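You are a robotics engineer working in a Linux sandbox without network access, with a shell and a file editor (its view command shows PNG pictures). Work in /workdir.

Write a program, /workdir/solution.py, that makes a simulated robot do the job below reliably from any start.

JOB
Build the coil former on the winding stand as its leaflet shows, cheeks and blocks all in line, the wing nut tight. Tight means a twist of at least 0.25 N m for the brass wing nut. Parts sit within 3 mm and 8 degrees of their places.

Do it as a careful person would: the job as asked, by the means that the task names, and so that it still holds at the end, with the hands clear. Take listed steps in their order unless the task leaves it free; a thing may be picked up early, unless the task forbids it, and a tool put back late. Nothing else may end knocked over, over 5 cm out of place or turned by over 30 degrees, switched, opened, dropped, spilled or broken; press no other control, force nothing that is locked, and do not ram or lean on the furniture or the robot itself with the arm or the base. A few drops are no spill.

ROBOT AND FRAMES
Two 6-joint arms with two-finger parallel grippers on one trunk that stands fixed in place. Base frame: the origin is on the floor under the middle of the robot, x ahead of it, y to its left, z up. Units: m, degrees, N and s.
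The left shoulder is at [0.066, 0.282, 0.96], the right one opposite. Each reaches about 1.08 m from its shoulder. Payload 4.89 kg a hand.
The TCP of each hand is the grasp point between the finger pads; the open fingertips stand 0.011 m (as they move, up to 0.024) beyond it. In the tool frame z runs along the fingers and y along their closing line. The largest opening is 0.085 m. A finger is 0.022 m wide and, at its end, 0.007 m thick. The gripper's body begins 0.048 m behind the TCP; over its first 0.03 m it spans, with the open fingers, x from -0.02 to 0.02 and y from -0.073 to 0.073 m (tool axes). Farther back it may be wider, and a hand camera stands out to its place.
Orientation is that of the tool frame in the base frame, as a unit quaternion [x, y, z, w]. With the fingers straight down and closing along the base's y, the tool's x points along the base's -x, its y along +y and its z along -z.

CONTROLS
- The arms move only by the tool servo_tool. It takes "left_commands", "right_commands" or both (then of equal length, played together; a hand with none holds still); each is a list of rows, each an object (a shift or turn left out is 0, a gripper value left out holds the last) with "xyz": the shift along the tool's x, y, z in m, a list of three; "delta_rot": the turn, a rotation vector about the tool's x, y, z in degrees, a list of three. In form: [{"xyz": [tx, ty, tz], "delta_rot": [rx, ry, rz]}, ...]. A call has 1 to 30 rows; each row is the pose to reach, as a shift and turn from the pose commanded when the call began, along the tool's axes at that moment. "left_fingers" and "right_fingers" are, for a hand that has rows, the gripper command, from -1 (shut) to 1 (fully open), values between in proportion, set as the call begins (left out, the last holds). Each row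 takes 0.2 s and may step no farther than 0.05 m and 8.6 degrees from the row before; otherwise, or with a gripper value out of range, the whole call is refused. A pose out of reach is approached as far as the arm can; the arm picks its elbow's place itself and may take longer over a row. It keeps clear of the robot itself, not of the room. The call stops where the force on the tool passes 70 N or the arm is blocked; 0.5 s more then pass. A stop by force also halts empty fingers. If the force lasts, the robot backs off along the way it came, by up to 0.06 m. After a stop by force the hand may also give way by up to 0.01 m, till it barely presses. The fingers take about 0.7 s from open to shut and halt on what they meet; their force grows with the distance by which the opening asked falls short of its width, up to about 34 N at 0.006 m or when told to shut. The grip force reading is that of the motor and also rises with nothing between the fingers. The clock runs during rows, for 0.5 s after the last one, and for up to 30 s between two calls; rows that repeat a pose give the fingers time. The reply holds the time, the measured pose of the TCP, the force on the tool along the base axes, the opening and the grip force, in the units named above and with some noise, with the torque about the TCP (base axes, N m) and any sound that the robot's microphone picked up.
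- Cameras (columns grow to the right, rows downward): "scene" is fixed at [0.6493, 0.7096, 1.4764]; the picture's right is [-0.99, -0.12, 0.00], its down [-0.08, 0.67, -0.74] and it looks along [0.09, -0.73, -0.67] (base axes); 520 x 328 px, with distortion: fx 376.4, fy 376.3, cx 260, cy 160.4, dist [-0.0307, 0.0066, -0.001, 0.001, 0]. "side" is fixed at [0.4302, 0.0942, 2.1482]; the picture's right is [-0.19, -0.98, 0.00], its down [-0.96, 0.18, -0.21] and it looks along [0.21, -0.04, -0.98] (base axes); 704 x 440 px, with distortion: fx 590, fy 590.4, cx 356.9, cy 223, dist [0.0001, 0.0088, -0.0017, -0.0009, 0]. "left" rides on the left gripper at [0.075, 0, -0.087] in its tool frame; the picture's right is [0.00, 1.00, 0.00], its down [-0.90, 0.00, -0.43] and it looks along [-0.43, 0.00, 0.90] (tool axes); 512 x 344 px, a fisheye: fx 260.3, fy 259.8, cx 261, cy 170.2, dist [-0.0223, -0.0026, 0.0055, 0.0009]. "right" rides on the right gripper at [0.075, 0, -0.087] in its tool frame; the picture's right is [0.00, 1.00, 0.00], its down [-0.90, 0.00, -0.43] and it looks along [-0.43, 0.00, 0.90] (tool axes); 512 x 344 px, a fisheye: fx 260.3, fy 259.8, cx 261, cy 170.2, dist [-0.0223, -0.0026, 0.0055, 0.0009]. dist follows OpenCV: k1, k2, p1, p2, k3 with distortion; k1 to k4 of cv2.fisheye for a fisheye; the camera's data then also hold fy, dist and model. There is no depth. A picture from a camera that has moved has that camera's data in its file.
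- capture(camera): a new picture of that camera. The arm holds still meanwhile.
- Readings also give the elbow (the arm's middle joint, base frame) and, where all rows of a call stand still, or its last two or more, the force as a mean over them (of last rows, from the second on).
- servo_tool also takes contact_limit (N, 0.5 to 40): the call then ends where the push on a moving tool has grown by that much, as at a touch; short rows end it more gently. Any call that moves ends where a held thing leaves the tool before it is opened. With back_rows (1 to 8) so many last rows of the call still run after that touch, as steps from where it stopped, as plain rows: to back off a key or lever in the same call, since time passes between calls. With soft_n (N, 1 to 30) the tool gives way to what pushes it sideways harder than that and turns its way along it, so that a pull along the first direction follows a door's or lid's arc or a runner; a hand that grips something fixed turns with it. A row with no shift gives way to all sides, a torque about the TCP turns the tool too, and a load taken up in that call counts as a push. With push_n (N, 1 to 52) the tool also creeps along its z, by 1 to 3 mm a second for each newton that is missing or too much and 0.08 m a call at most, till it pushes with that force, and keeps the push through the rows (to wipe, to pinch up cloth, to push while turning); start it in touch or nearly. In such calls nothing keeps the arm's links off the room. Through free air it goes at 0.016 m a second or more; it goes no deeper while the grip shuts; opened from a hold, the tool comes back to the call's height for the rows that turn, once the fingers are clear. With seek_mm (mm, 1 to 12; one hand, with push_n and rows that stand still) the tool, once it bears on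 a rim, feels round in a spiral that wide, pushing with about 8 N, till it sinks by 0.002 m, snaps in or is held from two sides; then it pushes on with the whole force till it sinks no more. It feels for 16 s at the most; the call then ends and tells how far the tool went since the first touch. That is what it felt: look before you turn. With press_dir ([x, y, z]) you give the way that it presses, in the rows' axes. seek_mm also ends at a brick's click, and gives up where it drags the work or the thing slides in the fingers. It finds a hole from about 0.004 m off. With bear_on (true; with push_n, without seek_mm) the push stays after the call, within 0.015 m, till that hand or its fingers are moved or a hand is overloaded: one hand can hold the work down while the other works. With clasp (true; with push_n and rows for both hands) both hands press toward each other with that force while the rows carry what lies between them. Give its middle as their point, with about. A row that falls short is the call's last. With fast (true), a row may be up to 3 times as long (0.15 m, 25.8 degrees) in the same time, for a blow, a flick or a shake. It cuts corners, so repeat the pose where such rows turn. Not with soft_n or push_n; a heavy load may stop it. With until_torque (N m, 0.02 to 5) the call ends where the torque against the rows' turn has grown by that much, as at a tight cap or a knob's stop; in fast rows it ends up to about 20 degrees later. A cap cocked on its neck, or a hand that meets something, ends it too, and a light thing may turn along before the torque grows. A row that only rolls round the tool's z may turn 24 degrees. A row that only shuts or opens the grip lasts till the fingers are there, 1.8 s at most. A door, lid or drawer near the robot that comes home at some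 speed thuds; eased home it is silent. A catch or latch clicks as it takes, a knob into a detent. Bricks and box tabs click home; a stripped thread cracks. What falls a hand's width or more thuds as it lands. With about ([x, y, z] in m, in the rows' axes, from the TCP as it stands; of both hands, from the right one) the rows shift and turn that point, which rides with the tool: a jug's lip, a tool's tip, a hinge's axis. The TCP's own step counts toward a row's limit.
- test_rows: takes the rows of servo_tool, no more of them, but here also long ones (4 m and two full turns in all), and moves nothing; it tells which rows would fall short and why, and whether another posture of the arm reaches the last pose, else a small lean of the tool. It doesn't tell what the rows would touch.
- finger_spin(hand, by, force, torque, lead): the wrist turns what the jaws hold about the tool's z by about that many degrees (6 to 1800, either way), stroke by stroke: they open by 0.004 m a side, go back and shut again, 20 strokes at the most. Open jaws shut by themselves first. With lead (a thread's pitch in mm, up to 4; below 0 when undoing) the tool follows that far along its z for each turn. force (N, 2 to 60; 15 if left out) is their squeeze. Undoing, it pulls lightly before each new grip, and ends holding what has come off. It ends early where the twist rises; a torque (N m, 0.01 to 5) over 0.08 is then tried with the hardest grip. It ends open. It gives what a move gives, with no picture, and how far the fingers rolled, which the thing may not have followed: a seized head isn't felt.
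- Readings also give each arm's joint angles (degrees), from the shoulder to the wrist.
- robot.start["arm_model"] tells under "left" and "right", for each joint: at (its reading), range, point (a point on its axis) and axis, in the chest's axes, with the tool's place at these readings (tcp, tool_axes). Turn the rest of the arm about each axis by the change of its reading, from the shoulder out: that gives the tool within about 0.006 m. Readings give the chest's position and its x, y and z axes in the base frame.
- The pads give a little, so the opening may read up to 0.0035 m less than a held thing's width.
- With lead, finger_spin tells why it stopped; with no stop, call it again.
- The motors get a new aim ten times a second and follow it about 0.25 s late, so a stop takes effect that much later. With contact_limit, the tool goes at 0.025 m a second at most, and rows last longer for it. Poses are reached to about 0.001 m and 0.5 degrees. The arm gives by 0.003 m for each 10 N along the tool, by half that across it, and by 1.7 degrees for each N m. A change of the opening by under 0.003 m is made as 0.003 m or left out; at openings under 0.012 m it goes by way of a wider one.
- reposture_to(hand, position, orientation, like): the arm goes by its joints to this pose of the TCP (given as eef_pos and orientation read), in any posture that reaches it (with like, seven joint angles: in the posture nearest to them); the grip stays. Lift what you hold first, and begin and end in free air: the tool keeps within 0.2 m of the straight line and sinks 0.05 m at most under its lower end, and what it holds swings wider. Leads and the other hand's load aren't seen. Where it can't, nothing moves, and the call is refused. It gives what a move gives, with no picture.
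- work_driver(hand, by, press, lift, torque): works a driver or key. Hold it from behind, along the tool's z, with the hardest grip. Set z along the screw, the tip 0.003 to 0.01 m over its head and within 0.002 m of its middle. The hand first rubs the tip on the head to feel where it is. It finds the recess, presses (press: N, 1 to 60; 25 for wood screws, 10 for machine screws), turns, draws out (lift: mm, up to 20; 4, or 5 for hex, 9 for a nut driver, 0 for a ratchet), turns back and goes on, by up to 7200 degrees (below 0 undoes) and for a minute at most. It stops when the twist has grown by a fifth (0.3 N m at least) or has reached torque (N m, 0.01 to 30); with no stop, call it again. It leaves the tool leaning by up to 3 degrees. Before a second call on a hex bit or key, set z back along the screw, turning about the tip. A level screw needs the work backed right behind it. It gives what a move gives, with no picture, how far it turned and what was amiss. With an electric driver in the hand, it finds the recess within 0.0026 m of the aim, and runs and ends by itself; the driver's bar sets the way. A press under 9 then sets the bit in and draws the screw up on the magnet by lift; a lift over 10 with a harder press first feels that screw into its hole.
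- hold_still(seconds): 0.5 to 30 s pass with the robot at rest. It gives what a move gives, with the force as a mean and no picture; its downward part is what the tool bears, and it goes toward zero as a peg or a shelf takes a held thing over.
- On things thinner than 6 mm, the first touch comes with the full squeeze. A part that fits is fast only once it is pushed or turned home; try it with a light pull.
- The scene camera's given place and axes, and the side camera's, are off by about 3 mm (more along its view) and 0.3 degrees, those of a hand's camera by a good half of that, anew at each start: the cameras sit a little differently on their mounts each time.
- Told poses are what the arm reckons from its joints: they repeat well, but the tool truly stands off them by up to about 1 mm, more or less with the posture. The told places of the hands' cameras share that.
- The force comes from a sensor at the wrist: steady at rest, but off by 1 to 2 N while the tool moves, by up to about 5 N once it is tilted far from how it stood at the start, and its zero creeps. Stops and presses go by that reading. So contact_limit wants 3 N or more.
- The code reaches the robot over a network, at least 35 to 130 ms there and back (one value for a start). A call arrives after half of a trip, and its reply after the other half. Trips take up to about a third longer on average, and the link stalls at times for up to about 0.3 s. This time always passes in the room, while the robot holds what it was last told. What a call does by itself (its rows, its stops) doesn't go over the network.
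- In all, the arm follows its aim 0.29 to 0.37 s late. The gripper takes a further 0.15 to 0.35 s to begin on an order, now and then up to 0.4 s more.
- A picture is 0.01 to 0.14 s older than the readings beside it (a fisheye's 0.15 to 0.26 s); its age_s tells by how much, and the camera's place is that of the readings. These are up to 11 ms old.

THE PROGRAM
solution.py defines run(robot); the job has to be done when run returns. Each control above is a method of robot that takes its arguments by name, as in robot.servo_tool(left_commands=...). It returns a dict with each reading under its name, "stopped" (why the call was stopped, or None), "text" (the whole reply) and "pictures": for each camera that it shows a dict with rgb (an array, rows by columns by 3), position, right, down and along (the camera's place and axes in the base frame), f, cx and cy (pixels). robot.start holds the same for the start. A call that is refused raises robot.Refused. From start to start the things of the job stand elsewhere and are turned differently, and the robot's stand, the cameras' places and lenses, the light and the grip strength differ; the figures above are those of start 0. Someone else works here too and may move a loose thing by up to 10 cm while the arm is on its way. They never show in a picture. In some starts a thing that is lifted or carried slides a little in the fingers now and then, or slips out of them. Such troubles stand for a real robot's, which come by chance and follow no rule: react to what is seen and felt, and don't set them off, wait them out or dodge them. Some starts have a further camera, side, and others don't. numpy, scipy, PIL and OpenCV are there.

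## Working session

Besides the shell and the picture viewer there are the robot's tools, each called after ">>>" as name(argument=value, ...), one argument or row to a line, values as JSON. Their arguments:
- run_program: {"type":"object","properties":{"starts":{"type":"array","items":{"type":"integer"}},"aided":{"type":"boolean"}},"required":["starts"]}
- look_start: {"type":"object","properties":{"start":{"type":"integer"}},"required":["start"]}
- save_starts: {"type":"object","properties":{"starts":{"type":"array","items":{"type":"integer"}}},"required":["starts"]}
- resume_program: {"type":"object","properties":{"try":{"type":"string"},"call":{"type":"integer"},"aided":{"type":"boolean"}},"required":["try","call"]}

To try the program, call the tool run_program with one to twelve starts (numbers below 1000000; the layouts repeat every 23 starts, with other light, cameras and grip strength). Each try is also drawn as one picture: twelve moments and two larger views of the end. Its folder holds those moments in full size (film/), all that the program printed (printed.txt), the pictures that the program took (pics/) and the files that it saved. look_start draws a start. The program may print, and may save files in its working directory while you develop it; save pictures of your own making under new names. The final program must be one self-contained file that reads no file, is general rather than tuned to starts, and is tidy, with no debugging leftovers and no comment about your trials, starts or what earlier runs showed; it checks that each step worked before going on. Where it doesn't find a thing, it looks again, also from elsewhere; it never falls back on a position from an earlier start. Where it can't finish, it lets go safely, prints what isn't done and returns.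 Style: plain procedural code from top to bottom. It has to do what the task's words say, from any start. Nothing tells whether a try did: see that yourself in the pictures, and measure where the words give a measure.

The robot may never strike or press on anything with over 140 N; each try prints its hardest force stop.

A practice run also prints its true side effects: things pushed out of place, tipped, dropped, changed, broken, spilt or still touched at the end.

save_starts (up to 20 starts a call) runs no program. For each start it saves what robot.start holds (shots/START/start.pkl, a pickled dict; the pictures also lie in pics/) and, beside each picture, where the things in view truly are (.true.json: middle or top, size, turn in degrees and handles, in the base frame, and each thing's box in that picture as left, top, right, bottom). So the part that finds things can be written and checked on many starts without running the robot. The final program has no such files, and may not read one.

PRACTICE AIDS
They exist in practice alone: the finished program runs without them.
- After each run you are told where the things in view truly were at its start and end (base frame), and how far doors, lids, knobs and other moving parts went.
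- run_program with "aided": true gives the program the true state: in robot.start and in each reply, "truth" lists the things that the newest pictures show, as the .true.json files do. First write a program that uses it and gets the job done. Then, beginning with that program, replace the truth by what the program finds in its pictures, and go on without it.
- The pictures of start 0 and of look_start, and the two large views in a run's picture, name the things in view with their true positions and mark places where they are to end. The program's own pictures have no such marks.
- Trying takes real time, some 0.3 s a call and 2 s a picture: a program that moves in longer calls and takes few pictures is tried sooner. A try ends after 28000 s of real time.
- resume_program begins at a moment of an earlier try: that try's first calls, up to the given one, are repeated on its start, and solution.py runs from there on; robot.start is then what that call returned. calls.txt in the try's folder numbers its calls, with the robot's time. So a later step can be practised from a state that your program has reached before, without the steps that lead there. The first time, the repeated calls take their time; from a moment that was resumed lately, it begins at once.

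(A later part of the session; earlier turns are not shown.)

View /workdir/v/m.png

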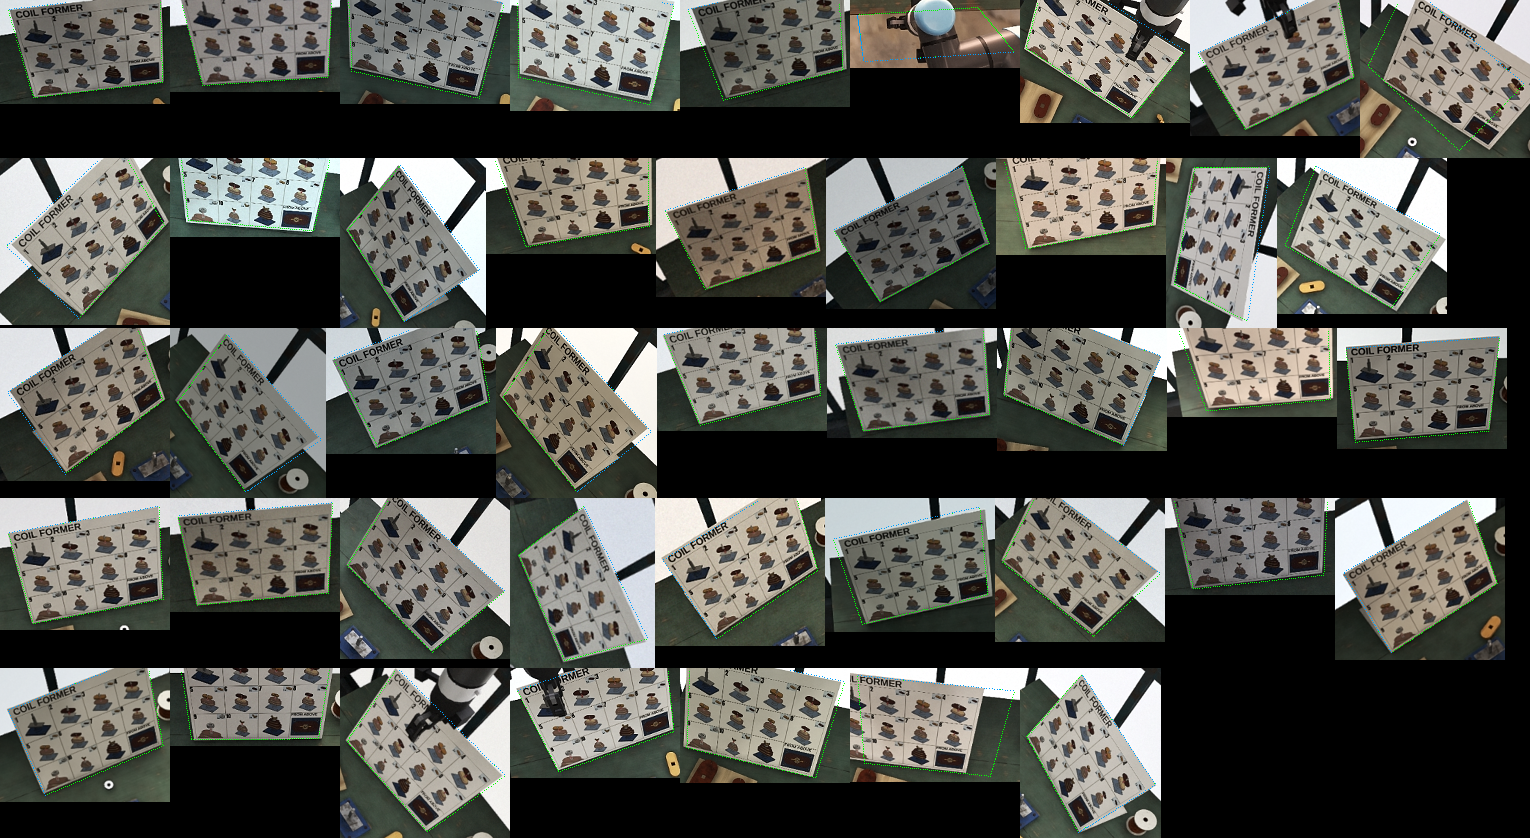

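```bash
cd /workdir && ls -la . src runs && cat src/1_shapes.py
```

```text
.:
total 132
drwxr-xr-x  8 agent agent  4096 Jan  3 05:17 .
drwxr-xr-x 22 root  root   4096 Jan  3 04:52 ..
-rw-r--r--  1 agent agent   400 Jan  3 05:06 cal.pkl
-rw-r--r--  1 agent agent  1500 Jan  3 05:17 dev.py
-rw-r--r--  1 agent agent  2037 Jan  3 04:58 e1.py
-rw-r--r--  1 agent agent  1992 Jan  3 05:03 e2.py
-rw-r--r--  1 agent agent  1906 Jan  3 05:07 e3.py
-rw-r--r--  1 agent agent   897 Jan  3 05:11 e4.py
-rw-r--r--  1 agent agent 38700 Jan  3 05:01 layouts.pkl
-rw-r--r--  1 agent agent  4238 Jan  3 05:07 lib0.py
-rw-r--r--  1 agent agent   651 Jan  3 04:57 ls_true.py
-rw-r--r--  1 agent agent   791 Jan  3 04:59 mont.py
drwxr-xr-x  2 agent agent  4096 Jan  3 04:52 pics
drwxr-xr-x  7 agent agent  4096 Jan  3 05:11 runs
drwxr-xr-x 45 agent agent  4096 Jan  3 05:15 shots
-rw-r--r--  1 agent agent  5135 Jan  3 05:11 solution.py
drwxr-xr-x  2 agent agent  4096 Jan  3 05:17 src
drwxr-xr-x  3 agent agent  4096 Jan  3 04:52 start0
-rw-r--r--  1 agent agent   485 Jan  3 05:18 t.py
drwxr-xr-x  2 agent agent  4096 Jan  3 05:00 v
-rw-r--r--  1 agent agent  8148 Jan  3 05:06 vis0.py

runs:
total 28
drwxr-xr-x 7 agent agent 4096 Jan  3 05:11 .
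drwxr-xr-x 8 agent agent 4096 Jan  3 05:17 ..
drwxr-xr-x 4 agent agent 4096 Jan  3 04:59 003_start0
drwxr-xr-x 4 agent agent 4096 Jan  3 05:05 004_start0
drwxr-xr-x 4 agent agent 4096 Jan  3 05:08 005_start0
drwxr-xr-x 4 agent agent 4096 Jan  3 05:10 006_start0
drwxr-xr-x 4 agent agent 4096 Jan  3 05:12 007_start0

src:
total 36
drwxr-xr-x 2 agent agent  4096 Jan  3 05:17 .
drwxr-xr-x 8 agent agent  4096 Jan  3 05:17 ..
-rw-r--r-- 1 agent agent  8446 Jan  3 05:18 1_shapes.py
-rw-r--r-- 1 agent agent 12486 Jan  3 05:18 2_vision.py
"""Build the coil former: thread cheeks, blocks and collar onto the arbor, then tighten the wing nut.

Poses are 4 x 4 matrices in the base frame. A thing's origin is the middle of its underside and
its x runs along its length. Lengths are in metres and angles in degrees.
"""
import itertools

import cv2
import numpy as np
from numpy.linalg import inv, norm
from scipy import ndimage
from scipy.spatial import ConvexHull
from scipy.spatial.transform import Rotation

UP = np.array([0.0, 0.0, 1.0])
BENCH = 0.73                # height of the bench top
BOARD = 0.010               # thickness of the parts board
RIBS = 0.018                # height of the board's ribs
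PLATE = 0.049               # height of the stand's plate, where the stack begins
SHOULDER = 0.107            # height at which the square arbor ends and the stud begins
STUD = 0.130                # height of the stud's end
LEAD_IN = 0.002             # the nut sinks this far onto the stud before its thread takes
PITCH = 0.0015
BOSS = 0.023                # diameter of the nut's boss
SPAN = 0.054                # width of the nut across its wings
WING_TIP = 0.0195           # height at which the nut is widest
NUT = 'wing nut'
STACK = ['first large cheek', 'large block', 'second large cheek', 'medium block',
         'medium cheek', 'small block', 'small cheek', 'collar']


# ---------------------------------------------------------------- geometry

def shift(offset):
    pose = np.eye(4)
    pose[:3, 3] = offset
    return pose


def turn(x=0.0, y=0.0, z=0.0):
    """The pose that turns by this rotation vector."""
    pose = np.eye(4)
    pose[:3, :3] = cv2.Rodrigues(np.radians([x, y, z], dtype=float))[0]
    return pose


def turn_of(pose):
    return Rotation.from_matrix(pose[:3, :3]).as_rotvec(degrees=True)


def about(point, motion):
    """The same motion, made about a point."""
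    return shift(point) @ motion @ shift(-np.asarray(point))


def apply(pose, points):
    return np.asarray(points, float) @ pose[:3, :3].T + pose[:3, 3]


def unit(vectors):
    return vectors / (norm(vectors, axis=-1, keepdims=True) + 1e-12)


def heading(vector):
    return np.degrees(np.arctan2(vector[1], vector[0]))


def tilt_of(pose):
    return np.degrees(np.arccos(np.clip(pose[2, 2], -1, 1)))


def wrap(angle, period=360):
    return (angle + period / 2) % period - period / 2


def rectangle(length, width):
    return np.array([[1, 1], [-1, 1], [-1, -1], [1, -1]]) * [length / 2, width / 2]


def oval(length, width):
    angle = (np.arange(32) + 0.5) * np.pi / 16
    return np.c_[np.cos(angle) * width + np.sign(np.cos(angle)) * (length - width), np.sin(angle) * width] / 2


def prism(ring, low, high):
    """A convex solid, given by its two rims."""
    return np.array([np.c_[ring, np.full(len(ring), level)] for level in (low, high)])


def along_ring(ring, spacing):
    """Evenly spaced points round a closed polygon, and its direction at each."""
    sides = np.roll(ring, -1, axis=0) - ring
    ends = np.r_[0, np.cumsum(norm(sides, axis=1))]
    count = max(8, round(ends[-1] / spacing))
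    way = (np.arange(count) + 0.5) * ends[-1] / count
    side = np.searchsorted(ends, way) - 1
    return ring[side] + unit(sides[side]) * (way - ends[side])[:, None], unit(sides[side])


# ---------------------------------------------------------------- what the things look like

def make_shape(colour, solids, holes=(), period=180, rests=(np.eye(4),), painted=None):
    """A thing's solids, the ways it can rest, and sample points on all its rims.

    The first `painted` solids have the colour. A turn by `period` leaves the thing the same.
    """
    size = np.ptp(np.vstack([solid.reshape(-1, 3) for solid in solids]), axis=0)
    rims = []
    for number, solid in enumerate(list(solids) + list(holes)):
        rise = solid[1, 0] - solid[0, 0]
        hole = number >= len(solids)
        for ring, to_other in [(solid[1], -rise), (solid[0], rise)]:
            for point, tangent in zip(*along_ring(ring, max(0.001, size.max() / 60))):
                outward = unit(np.cross(tangent, rise)) * (-1 if hole else 1)
                rims.append((point, tangent, outward, to_other, number, hole))
    shape = dict(zip(('point', 'tangent', 'outward', 'to_other', 'solid', 'hole'), map(np.array, zip(*rims))))
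    return dict(shape, colour=colour, solids=solids, holes=holes, period=period, rests=rests, size=size,
                painted=painted or len(solids), faces=[faces_of(solid) for solid in solids])


def faces_of(solid):
    return np.unique(ConvexHull(solid.reshape(-1, 3)).equations.round(7), axis=0)


def former_part(colour, length, width, height, levels):
    return make_shape(colour, [prism(oval(length, width), 0, height)],
                      [prism(rectangle(0.0126, 0.0126), 0, height)], rests=[shift(UP * z) for z in levels])


def wing_nut():
    outline = np.array([[9, 2.2], [14.4, 3.2], [23, 11.5], [26.5, 19.5],
                        [25, 24.3], [20.8, 27.3], [14.6, 23.6], [8.2, 12.2]]) / 1000
    wing = apply(turn(x=90), prism(outline, -0.0024, 0.0024))
    middle = shift(UP * -0.014)
    on_side = shift(UP * 0.0115) @ turn(x=90) @ middle
    on_tips = shift(UP * 0.0092) @ turn(x=118) @ middle
    return make_shape('brass', [prism(oval(0.022, 0.022), 0, 0.0122), wing, apply(turn(z=180), wing)],
                      [prism(oval(0.0105, 0.0105), 0, 0.0122)], period=360, rests=[on_side, on_tips, np.eye(4)])


LEAFLET_FACE = turn(x=60)
SHAPES = {
    'first large cheek': former_part('red', 0.1203, 0.0574, 0.005, (RIBS, 0)),
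    'second large cheek': former_part('red', 0.1203, 0.0574, 0.005, (RIBS, 0)),
    'medium cheek': former_part('red', 0.1004, 0.0484, 0.005, (RIBS, 0)),
    'small cheek': former_part('red', 0.0804, 0.0394, 0.005, (RIBS, 0)),
    'large block': former_part('wood', 0.1029, 0.0436, 0.013, (0,)),
    'medium block': former_part('wood', 0.0849, 0.0347, 0.013, (0,)),
    'small block': former_part('wood', 0.0670, 0.0257, 0.013, (0,)),
    'collar': make_shape('grey', [prism(oval(0.0275, 0.0275), 0, 0.010)],
                         [prism(oval(0.0116, 0.0116), 0, 0.010)], period=1),
    NUT: wing_nut(),
    'stand': make_shape('blue', [prism(rectangle(0.126, 0.087), 0, 0.008),
                                 prism(rectangle(0.089, 0.039), PLATE - 0.005, PLATE),
                                 prism(rectangle(0.012, 0.012), PLATE, SHOULDER - 0.003),
                                 prism(oval(0.0088, 0.0088), SHOULDER, STUD)], painted=1),
    'leaflet': make_shape('grey', [apply(LEAFLET_FACE, prism(rectangle(0.42, 0.305) + [0, 0.1525], -1e-4, 0))]),
    'board': make_shape('warm', [prism(rectangle(0.28, 0.2), 0, BOARD)]),
    'spool': make_shape('grey', [prism(oval(0.072, 0.072), 0.063, 0.066)], period=1),
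    'blue carton': make_shape('blue', [prism(rectangle(0.044, 0.044), 0, 0.017)], period=90),
    'red carton': make_shape('red', [prism(rectangle(0.038, 0.038), 0, 0.020)], period=90),
}


def tip_depth(gap):
    """How far the fingertips stand beyond the TCP: the fingers swing on links."""
    return np.sqrt(0.0575 ** 2 - (gap / 2 - 0.0056) ** 2) - 0.033


def jaw_solids(gap):
    """Pads, finger links and palm in the tool frame."""
    y, z = gap / 2, tip_depth(gap)
    profiles = [(0.022, [(y, z), (y + 0.0075, z), (y + 0.0075, z - 0.038), (y, z - 0.038)]),
                (0.015, [(y + 0.007, z - 0.003), (y + 0.013, z - 0.008), (y + 0.018, z - 0.04), (y + 0.007, z - 0.04)]),
                (0.027, [(y, z - 0.036), (y + 0.018, z - 0.036), (y + 0.036, z - 0.044), (y + 0.03, z - 0.058)]),
                (0.039, [(y + 0.002, z - 0.04), (y + 0.015, z - 0.042), (0.02, -0.08), (0.007, -0.075)]),
                (0.027, [(y + 0.02, z - 0.048), (y + 0.036, z - 0.044), (0.075, -0.07), (0.06, -0.095)]),
                (0.040, [(0, -0.05), (0.025, -0.05), (0.04, -0.095), (0, -0.095)])]
    half = [prism(np.array(ring), -width / 2, width / 2)[..., [2, 0, 1]] for width, ring in profiles]
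    return half + [solid * [1, -1, 1] for solid in half]


def wrist_solids():
    """The gripper's housing, its plug box, the hand camera and the wrist in the tool frame."""
    camera = shift([0.075, 0, -0.087]) @ turn(y=-25.4)
    return [prism(oval(0.08, 0.08), -0.19, -0.085), prism(oval(0.1, 0.1), -0.3, -0.19),
            prism(rectangle(0.022, 0.044) - [0.047, 0], -0.13, -0.083),
            apply(camera, prism(rectangle(0.03, 0.03), -0.028, 0))]
```

```bash
cd /workdir && cat src/2_vision.py && cat dev.py
```

```text
# ---------------------------------------------------------------- pictures

def project(view, points):
    """The pixels at which points show."""
    x, y, z = np.moveaxis(apply(inv(view['pose']), points), -1, 0)
    k = np.r_[view.get('dist', []), np.zeros(5)]
    if view.get('model') == 'fisheye':
        radius = np.hypot(x, y) + 1e-12
        angle = np.arctan2(radius, z)
        scale = angle * np.polyval([k[3], k[2], k[1], k[0], 1], angle ** 2) / radius
        u, v = x * scale, y * scale
    else:
        x, y = x / np.maximum(z, 0.01), y / np.maximum(z, 0.01)
        square = np.minimum(x * x + y * y, 2)
        scale = np.polyval([k[4], k[1], k[0], 1], square)
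        u = x * scale + 2 * k[2] * x * y + k[3] * (square + 2 * x * x)
        v = y * scale + 2 * k[3] * x * y + k[2] * (square + 2 * y * y)
    return np.stack([view['f'] * u + view['cx'], view.get('fy', view['f']) * v + view['cy']], axis=-1)


def sample(image, pixels, outside=0):
    pixels = pixels.astype(np.float32)
    return cv2.remap(image, pixels[..., 0], pixels[..., 1], cv2.INTER_LINEAR, borderValue=outside)


def filled(size, outlines):
    """A mask of the convex hulls of these sets of pixels."""
    mask = np.zeros(size, np.uint8)
    for outline in outlines:
        corners = np.round(np.clip(outline, -5000, 5000).reshape(-1, 2) * 16).astype(np.int32)
        cv2.fillConvexPoly(mask, cv2.convexHull(corners), 1, shift=4)
    return mask > 0


def ramp(value, low, high):
    return np.clip((value - low) / (high - low), 0, 1)


def colour_maps(rgb, clear):
    """How well each pixel fits each material. The green bench serves as the reference for light and cast."""
    red, green, blue = np.moveaxis(np.log(cv2.GaussianBlur(rgb, (0, 0), 0.8) + 6), -1, 0)
    tones = np.stack([red - green, green - blue, (red + green + blue) / 3])
    greenness = cv2.blur(np.minimum(green - red + 0.04, green - blue - 0.04), (11, 11))
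    bench = clear & (greenness > np.percentile(greenness[clear], 96) - 0.035)
    redder, yellower, brighter = tones - np.median(tones[:, bench], axis=1)[:, None, None]
    warmer = redder + yellower
    return {'red': ramp(redder, 0.35, 0.55) * ramp(redder - yellower, 0.15, 0.35),
            'wood': ramp(warmer + 0.4 * np.maximum(brighter, 0), 0.15, 0.4) * ramp(yellower, -0.08, 0.02)
            * ramp(redder - yellower, 0.4, 0.25),
            'brass': ramp(warmer + 0.3 * np.maximum(brighter, 0), 0.12, 0.4) * ramp(redder - yellower, 0.4, 0.2),
            'warm': ramp(warmer + 0.3 * np.maximum(brighter, 0), 0.12, 0.3) * ramp(yellower, -0.14, -0.06),
            'grey': ramp(redder - yellower, 0.1, 0.2) * ramp(abs(warmer + 0.04), 0.28, 0.14),
            'blue': ramp(-warmer, 0.25, 0.5)}


def make_view(picture, blockers=(), correction=np.eye(4)):
    """A picture with its camera's pose, the pixels that no blocker covers, and its colour maps."""
    told = shift(picture['position'])
    told[:3, :3] = Rotation.from_matrix(np.array([picture[key] for key in ('right', 'down', 'along')]).T).as_matrix()
    view = dict(picture, pose=told @ correction, rgb=np.asarray(picture['rgb'], np.float32))
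    covered = filled(view['rgb'].shape[:2], [project(view, solid) for solid in blockers])
    if view.get('model') == 'fisheye':
        rows, columns = np.indices(covered.shape)
        covered |= np.hypot(columns - view['cx'], rows - view['cy']) > view['f']
    view['clear'] = ndimage.binary_erosion(~covered, iterations=3)
    view['colours'] = colour_maps(view['rgb'], view['clear'])
    return view


def template(shape, pose, sight, level, cell):
    """What a thing covers of a level plane, seen along `sight`, as a filter: its colour inside, none around."""
    half = int((norm(shape['size'][:2]) / 2 + 0.015) / cell) + 4

    def cover(solids):
        points = [apply(pose, solid) for solid in solids]
        return filled((2 * half + 1,) * 2,
                      [(p - sight * (p[..., 2:] - level) / sight[2])[..., :2] / cell + half for p in points])

    body = cover(shape['solids'][:shape['painted']])
    hole = cover([hole[1] for hole in shape['holes'] if pose[2, 2] > 0.9])
    inside = body & ~hole
    around = ndimage.binary_dilation(body, iterations=3) & ~cover(shape['solids']) | ndimage.binary_erosion(hole)
    return (inside / max(inside.sum(), 1) - around / max(around.sum(), 1)).astype(np.float32)


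def sightings(view, shape, centre, radius, count):
    """The best few places within a radius where a thing's colour has its outline, as (match, pose)."""
    cell = max(np.clip(shape['size'][1] / 18, 0.0015, 0.008), radius / 200)
    level = min(0.01, shape['size'][2] / 2) + shape['solids'][0][..., 2].min()
    steps = np.arange(-radius - shape['size'][0], radius + shape['size'][0], cell)
    x, y = np.meshgrid(centre[0] + steps, centre[1] + steps)
    colour = np.where(view['clear'], view['colours'][shape['colour']], 0.3).astype(np.float32)
    sight = np.array([centre[0], centre[1], BENCH]) - view['pose'][:3, 3]
    found = []
    for rest in shape['rests']:
        height = level + (rest[2, 3] if rest[2, 2] > 0.9 else 0)
        plan = sample(colour, project(view, np.stack([x, y, np.full_like(x, BENCH + height)], axis=-1)), 0.3)
        poses = [turn(z=yaw) @ rest for yaw in range(0, shape['period'], 10)]
        matches = np.array([cv2.filter2D(plan, -1, template(shape, pose, sight, height, cell)) for pose in poses])
        best = matches.max(axis=0) * (np.hypot(x - centre[0], y - centre[1]) < radius)
        for _ in range(count):
            at = np.unravel_index(best.argmax(), best.shape)
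            found.append((best[at], shift([x[at], y[at], BENCH]) @ poses[matches[:, at[0], at[1]].argmax()]))
            best[np.hypot(x - x[at], y - y[at]) < shape['size'][0] / 2 + 0.01] = 0
    return [sighting for sighting in found if sighting[0] > 0.25]


def hidden(points, eye, faces, margin):
    """Which points a convex solid hides from the eye."""
    near = points @ faces[:, :3].T + faces[:, 3] - margin
    far = faces[:, :3] @ eye + faces[:, 3] - margin
    crossing = near / np.where(abs(near - far) > 1e-12, near - far, 1e-12)
    enters = np.where(near > 0, np.where(far > 0, 2, crossing), 0).max(axis=1)
    leaves = np.where((near <= 0) & (far > 0), crossing, 1).min(axis=1)
    return enters < leaves


def find_edges(view, shape, pose, reach):
    """For each rim point in sight: the point, the edge found within `reach` pixels of it,
    the direction across that edge, how much the point counts, and how distinct the edge is."""
    eye = apply(inv(pose), view['pose'][:3, 3])
    sight = unit(eye - shape['point'])
    end_shows = (sight * shape['to_other']).sum(axis=1) < 0
    side_shows = (sight * shape['outward']).sum(axis=1) > 0
    shows = end_shows | side_shows & ~shape['hole']
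    for number, faces in enumerate(shape['faces']):
        shows &= (shape['solid'] == number) | ~hidden(shape['point'] + sight * 0.002, eye, faces, 0.0005)
    points = apply(pose, shape['point'][shows])
    pixels = project(view, points)
    along = unit(project(view, points + shape['tangent'][shows] @ pose[:3, :3].T * 1e-4) - pixels)
    across = along[:, ::-1] * [1, -1]
    depth = abs(((project(view, points + shape['to_other'][shows] @ pose[:3, :3].T) - pixels) * across).sum(axis=1))
    counts = np.where(end_shows[shows], 1.0, 0.3) * np.where(side_shows[shows] & (depth > 0.5) & (depth < 3.5), 0.2, 1)
    counts *= sample(view['clear'].astype(np.float32), pixels[None])[0] > 0.99

    steps = np.arange(-reach - 1.5, reach + 1.6, 0.5)
    line = pixels[:, None] + across[:, None] * steps[:, None]
    profile = np.mean([sample(view['rgb'], line + along[:, None] * side) for side in (-1.5, -0.5, 0.5, 1.5)], axis=0)
    slope = 2 * norm(ndimage.gaussian_filter1d(profile, 1.2, axis=1, order=1, mode='nearest'), axis=2)
    before, middle, after = slope[:, :-2], slope[:, 1:-1], slope[:, 2:]
    peaks = middle * ((middle >= before) & (middle > after) & (abs(steps[1:-1]) <= reach))
    at = np.arange(len(points)), (peaks * np.exp(-(steps[1:-1] / reach) ** 2)).argmax(axis=1)
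    fine = (before[at] - after[at]) / np.minimum(before[at] - 2 * middle[at] + after[at], -1e-6)
    offset = steps[at[1] + 1] + np.clip(fine, -1, 1) / 4
    distinct = ramp(peaks[at] / (profile.mean(axis=(1, 2)) + 30), 0.02, 0.08)
    return points, pixels + across * offset[:, None], across, counts, distinct


def fit(views, shape, pose, spread, axes=np.eye(3), lens_spread=(1e-7,) * 6, reaches=(6, 4, 3, 2, 1.5)):
    """Move a thing till its rims lie on the pictures' edges.

    `spread` tells how far it may be off along and about `axes`; `lens_spread` tells the same of the
    camera on its mount. Returns the share of the rims that was seen, the pose, and the camera's correction.
    """
    stiffness = np.r_[spread, lens_spread] ** -2.0
    pivot = apply(pose, UP * min(shape['size'][2] / 2, 0.02))
    change = np.zeros(12)

    def current():
        motion = shift(axes @ change[:3]) @ about(pivot, turn(*axes @ change[3:6]))
        correction = shift(change[6:9]) @ turn(*change[9:])
        return motion @ pose, correction, [dict(view, pose=view['pose'] @ correction) for view in views]

    for reach in reaches:
        found_at, _, cameras = current()
        edges = [find_edges(view, shape, found_at, reach) for view in cameras]
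        for _ in range(3):
            moved, _, cameras = current()
            normal, pull, seen, expected = np.diag(stiffness), stiffness * change, 0.0, 1.0
            for view, (points, pixels, across, counts, distinct) in zip(cameras, edges):
                points = apply(moved @ inv(found_at), points)
                misses = ((project(view, points + np.eye(4)[:, None, 1:] * 1e-5) - pixels) * across).sum(axis=2)
                miss, slope = misses[0], (misses[1:] - misses[0]).T / 1e-5
                lens, eye = view['pose'][:3, :3], view['pose'][:3, 3]
                rows = np.c_[slope @ axes, np.radians(np.cross(points - pivot, slope)) @ axes,
                             -slope @ lens, -np.radians(np.cross(points - eye, slope)) @ lens]
                weight = counts * distinct / (1 + (2.5 * miss / reach) ** 2) ** 2
                normal = normal + rows.T @ (rows * weight[:, None])
                pull = pull + rows.T @ (weight * miss)
                seen += (counts * distinct * ramp(abs(miss), 1.3, 0.6)).sum()
                expected += counts.sum()
            change -= np.linalg.solve(normal, pull)
    return seen / expected, *current()[:2]


RESTING = (0.02, 0.02, 0.0003, 0.3, 0.3, 20)
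LOOSE = (0.02, 0.02, 0.01, 12, 12, 20)


def recognise(view, shape, centre, radius, count=1):
    """Places where a thing may rest near a centre, best first, as (score, pose)."""
    found = sightings(view, shape, centre, radius, count)
    if radius > 0.15:
        places = [pose[:3, 3] for _, pose in sorted(found, key=lambda item: -item[0])]
        places = [p for i, p in enumerate(places) if all(norm((p - q)[:2]) > 0.025 for q in places[:i])]
        found = [item for place in places[:count] for item in sightings(view, shape, place, 0.03, 1)]
    results = []
    for match, pose in found:
        seen, pose, _ = fit([view], shape, pose, RESTING)
        results.append((seen * ramp(match, 0.1, 0.7), pose))
    return sorted(results, key=lambda item: -item[0])


def find_leaflet(views, stand):
    """The leaflet is a white sheet that leans back and faces the stand, with bench round its foot."""
    inside = [(x, y, 0) for x in (-0.2, -0.1, 0, 0.1, 0.2) for y in (0.01, 0.05, 0.1, 0.28)]
    below = [(x, -0.012, 0) for x in (-0.18, -0.09, 0, 0.09, 0.18)]
    beside = [(x, y, 0) for x in (-0.228, 0.228) for y in (0.01, 0.04, 0.07, 0.1)]
    probes = apply(LEAFLET_FACE, inside + below + beside)
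    weights = np.r_[np.full(len(inside), 0.06), np.full(len(below + beside), -0.1)]
    places = np.array(list(itertools.product(np.arange(-0.3, 0.3, 0.02), np.arange(0.08, 0.36, 0.012), [0])))
    found = []
    for yaw in range(0, 360, 4):
        facing = shift(stand[:3, 3]) @ turn(z=yaw)
        points = apply(facing, places[:, None] + probes)
        match = sum(sample((view['colours']['grey'] - 0.5) * view['clear'], project(view, points)) @ weights
                    for view in views)
        found.append((match.max(), facing @ shift(places[match.argmax()])))
    pose = max(found, key=lambda item: item[0])[1]
    return fit(views, SHAPES['leaflet'], pose, RESTING, reaches=(8, 6, 4, 3))[:2]


import pickle, glob, json, os, time, sys
for f in sorted(glob.glob('/workdir/src/[0-9]*.py')): exec(compile(open(f).read(), f, 'exec'))
from vis0 import sheet
np.set_printoptions(precision=2, suppress=True, linewidth=220)
lay = pickle.load(open('/workdir/layouts.pkl', 'rb'))
def short(n): return {'brass wing nut': NUT, 'steel clamp collar': 'collar', 'ribbed parts board':'board','coil former leaflet':'leaflet','white wire spool':'spool'}.get(n, n.replace(' former', ''))
def overlay(view, shape, pose, scale=4, pad=10, size=None):
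    P, E, n, c, d = find_edges(view, shape, pose, 1.5); uv = project(view, P)
    lo = np.clip(uv.min(0) - pad, 0, np.array(view['rgb'].shape[1::-1])-20).astype(int); hi = np.maximum((uv.max(0) + pad).astype(int),lo+20)
    im = view['rgb'][lo[1]:hi[1], lo[0]:hi[0]].astype(np.uint8)
    if size: scale = size / max(im.shape)
    im = cv2.resize(im, None, fx=scale, fy=scale, interpolation=cv2.INTER_CUBIC)
    for p, w in zip(uv, c):
        if w > 0: cv2.circle(im, tuple(np.round((p - lo + .5) * scale - .5).astype(int).tolist()), 1 if scale>2.5 else 0, (0, 255, 0) if w > .5 else (0, 160, 255), -1)
    return im
def start_views(d):
    out = {}
    for cam, pic in d['pictures'].items():
        b = []
        if cam in ('left', 'right'):
            T = shift(d[cam + '_eef_pos']); T[:3, :3] = Rotation.from_quat(d[cam + '_orientation']).as_matrix()
            b = [apply(T, s) for s in jaw_solids(.085)]
        out[cam] = make_view(pic, b)
    return out
```

```bash
cd /workdir && cat lib0.py && cat e4.py && cat mont.py
```

```text
import numpy as np, cv2, pickle, time
from scipy.spatial.transform import Rotation as Rot

def rays(pic, uv):
    uv = np.asarray(uv, float).reshape(-1, 1, 2)
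    K = np.array([[pic['f'], 0, pic['cx']], [0, pic.get('fy', pic['f']), pic['cy']], [0, 0, 1.0]])
    d = np.asarray(pic.get('dist', np.zeros(5)), float)
    if pic.get('model') == 'fisheye':
        n = cv2.fisheye.undistortPoints(uv, K, d)
    else:
        n = cv2.undistortPoints(uv, K, d)
    n = n.reshape(-1, 2)
    r = n[:, :1] * np.array(pic['right']) + n[:, 1:] * np.array(pic['down']) + np.array(pic['along'])
    return r / np.linalg.norm(r, axis=1, keepdims=True)

def on_plane(pic, uv, z):
    r = rays(pic, uv); p = np.array(pic['position'])
    return p + r * ((z - p[2]) / r[:, 2:3])

def project(pic, P):
    P = np.asarray(P, float)
    q = (P - np.array(pic['position'])) @ np.array([pic['right'], pic['down'], pic['along']]).T
    d = np.asarray(pic.get('dist', np.zeros(5)), float)
    x, y, z = q[..., 0], q[..., 1], q[..., 2]
    if pic.get('model') == 'fisheye':
        r = np.hypot(x, y) + 1e-12
        t = np.arctan2(r, z); t2 = t * t
        s = t * (1 + t2 * (d[0] + t2 * (d[1] + t2 * (d[2] + t2 * d[3])))) / r
        a, b = x * s, y * s
    else:
        z = np.maximum(z, 1e-3)
        x, y = x / z, y / z
        r2 = np.minimum(x * x + y * y, 3)
        s = 1 + r2 * (d[0] + r2 * (d[1] + r2 * d[4]))
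        a = x * s + 2 * d[2] * x * y + d[3] * (r2 + 2 * x * x)
        b = y * s + d[2] * (r2 + 2 * y * y) + 2 * d[3] * x * y
    return np.stack([pic['f'] * a + pic['cx'], pic.get('fy', pic['f']) * b + pic['cy']], -1)

S = {}
def down(yaw=0, tilt=0):
    return Rot.from_euler('z', yaw, degrees=True) * Rot.from_euler('y', -tilt, degrees=True) * Rot.from_quat([0, 1, 0, 0])
def note(r):
    for k, v in r.items():
        if k != 'pictures': S[k] = v
    return r
def pose(h):
    return np.array(S[h + '_eef_pos']), Rot.from_quat(S[h + '_orientation'])
def goto(robot, h, p, R, step=0.04, turn=8, fingers=None, hold=0, **kw):
    p0, R0 = pose(h)
    d = R0.inv().apply(np.array(p) - p0); w = (R0.inv() * R).as_rotvec(degrees=True)
    n = int(max(1, np.ceil(np.linalg.norm(d) / step), np.ceil(np.linalg.norm(w) / turn)))
    if n + hold > 30:
        f = 28 / n
        goto(robot, h, p0 + R0.apply(d * f*0.9), R0 * Rot.from_rotvec(w * f*0.9, degrees=True), step, turn, fingers, 0, **kw)
        return goto(robot, h, p, R, step, turn, fingers, hold, **kw)
    rows = [{'xyz': (d * i / n).tolist(), 'delta_rot': (w * i / n).tolist()} for i in list(range(1, n + 1)) + [n] * hold]
    a = {h + '_commands': rows}
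    if fingers is not None: a[h + '_fingers'] = fingers
    return note(robot.servo_tool(**a, **kw))
CAM = np.array([0.075, 0, -0.087]); LOOK = np.array([-0.43, 0, 0.903])
def cam_at(target, dist, R):
    return np.array(target) - R.apply(LOOK) * dist - R.apply(CAM)
def ik(h, p, R):
    side = 1 if h == 'left' else -1
    B = np.array([0.06, 0.42 * side, 0.96]); M = R.as_matrix()
    W = np.array(p) - 0.242 * M[:, 2] - B
    az = np.arctan2(W[1], W[0]) + side * np.arcsin(0.134 / np.hypot(W[0], W[1]))
    u = np.array([np.cos(az), np.sin(az), 0]); n = np.array([-u[1], u[0], 0])
    a = np.cross(M[:, 2], n); a /= np.linalg.norm(a)
    Q = W - 0.1 * a
    j7 = np.degrees(np.arctan2(np.cross(-a, M[:, 0]) @ -M[:, 2], -a @ M[:, 0])) * side
    return 0.817 - np.hypot(Q @ u, Q[2]), j7
def ext(gap): return np.sqrt(0.0575 ** 2 - (gap / 2 - 0.0056) ** 2) - 0.033
def fing(gap): return float(np.clip(gap / 0.085 * 2 - 1, -1, 1))
def grip(robot, h, gap, n=3):
    return note(robot.servo_tool(**{h + '_commands': [{}] * n, h + '_fingers': fing(gap)}))
def show(tag, r, h):
    extra = [l for l in r['text'].split('\n') if not l.startswith(('left_', 'right_', 'chest', 't:')) and 'allow a turn' not in l]
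    print(tag, r['t'], r[h + '_eef_pos'], 'F', r[h + '_force'], 'T', r[h + '_ft_torque'], 'gap', r[h + '_finger_gap'], r[h + '_grip_force'], 'j7', r[h + '_joint angles'][-1], r['stopped'], extra)
def true(robot, name, cam='scene'):
    t = [t for t in note(robot.capture(camera=cam))['truth'] if t['name'] == name]
    print('  truth', [(a['centre'], a['yaw'], a['tilt']) for a in t])
    return t
Z = np.array([0, 0, 1.0])
def roll(robot, h, deg, dz=0, step=20, **kw):
    n = int(np.ceil(abs(deg) / step))
    return note(robot.servo_tool(**{h + '_commands': [{'xyz': [0, 0, dz * i / n], 'delta_rot': [0, 0, deg * i / n]} for i in range(1, n + 1)]}, **kw))
def run(robot):
    note(robot.start); h = 'right'; N = 'brass wing nut'
    p, R = pose(h)
    for i in range(9):
        r = note(robot.servo_tool(right_commands=[{'xyz': [0, 0, 0.001 if i else 0.003]}] * 3))
        show('step', r, h)
        if r['right_force'][2] > 6: break
    true(robot, N, 'left')
    show('open', grip(robot, h, 0.028), h); true(robot, N, 'left')
    roll(robot, h, 1, -0.002)
    for i in range(8):
        show('turn', roll(robot, h, 180, 0.0005), h); true(robot, N, 'left')
        roll(robot, h, -10)
        grip(robot, h, 0.068)
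        roll(robot, h, -170 - (40 if i == 0 else 0))
        show('shut', grip(robot, h, 0.028), h)
import sys,glob
from PIL import Image, ImageDraw
def mont(files,out,cols=2,scale=1.0,crop=None):
    ims=[]
    for f in files:
        im=Image.open(f).convert('RGB')
        if crop: im=im.crop(crop)
        im=im.resize((int(im.width*scale),int(im.height*scale)),Image.LANCZOS)
        ImageDraw.Draw(im).text((2,2),'/'.join(f.split('/')[-3::2]),fill=(255,255,0))
        ims.append(im)
    w=max(i.width for i in ims);h=max(i.height for i in ims)
    W=Image.new('RGB',(w*cols,h*((len(ims)+cols-1)//cols)))
    for i,im in enumerate(ims): W.paste(im,((i%cols)*w,(i//cols)*h))
    W.save(out)
if __name__=='__main__':
    out,cols,scale=sys.argv[1:4]; a=sys.argv[4:]; crop=None
    if ',' in a[0]: crop=tuple(map(int,a[0].split(','))); a=a[1:]
    mont(a,out,int(cols),float(scale),crop)
```

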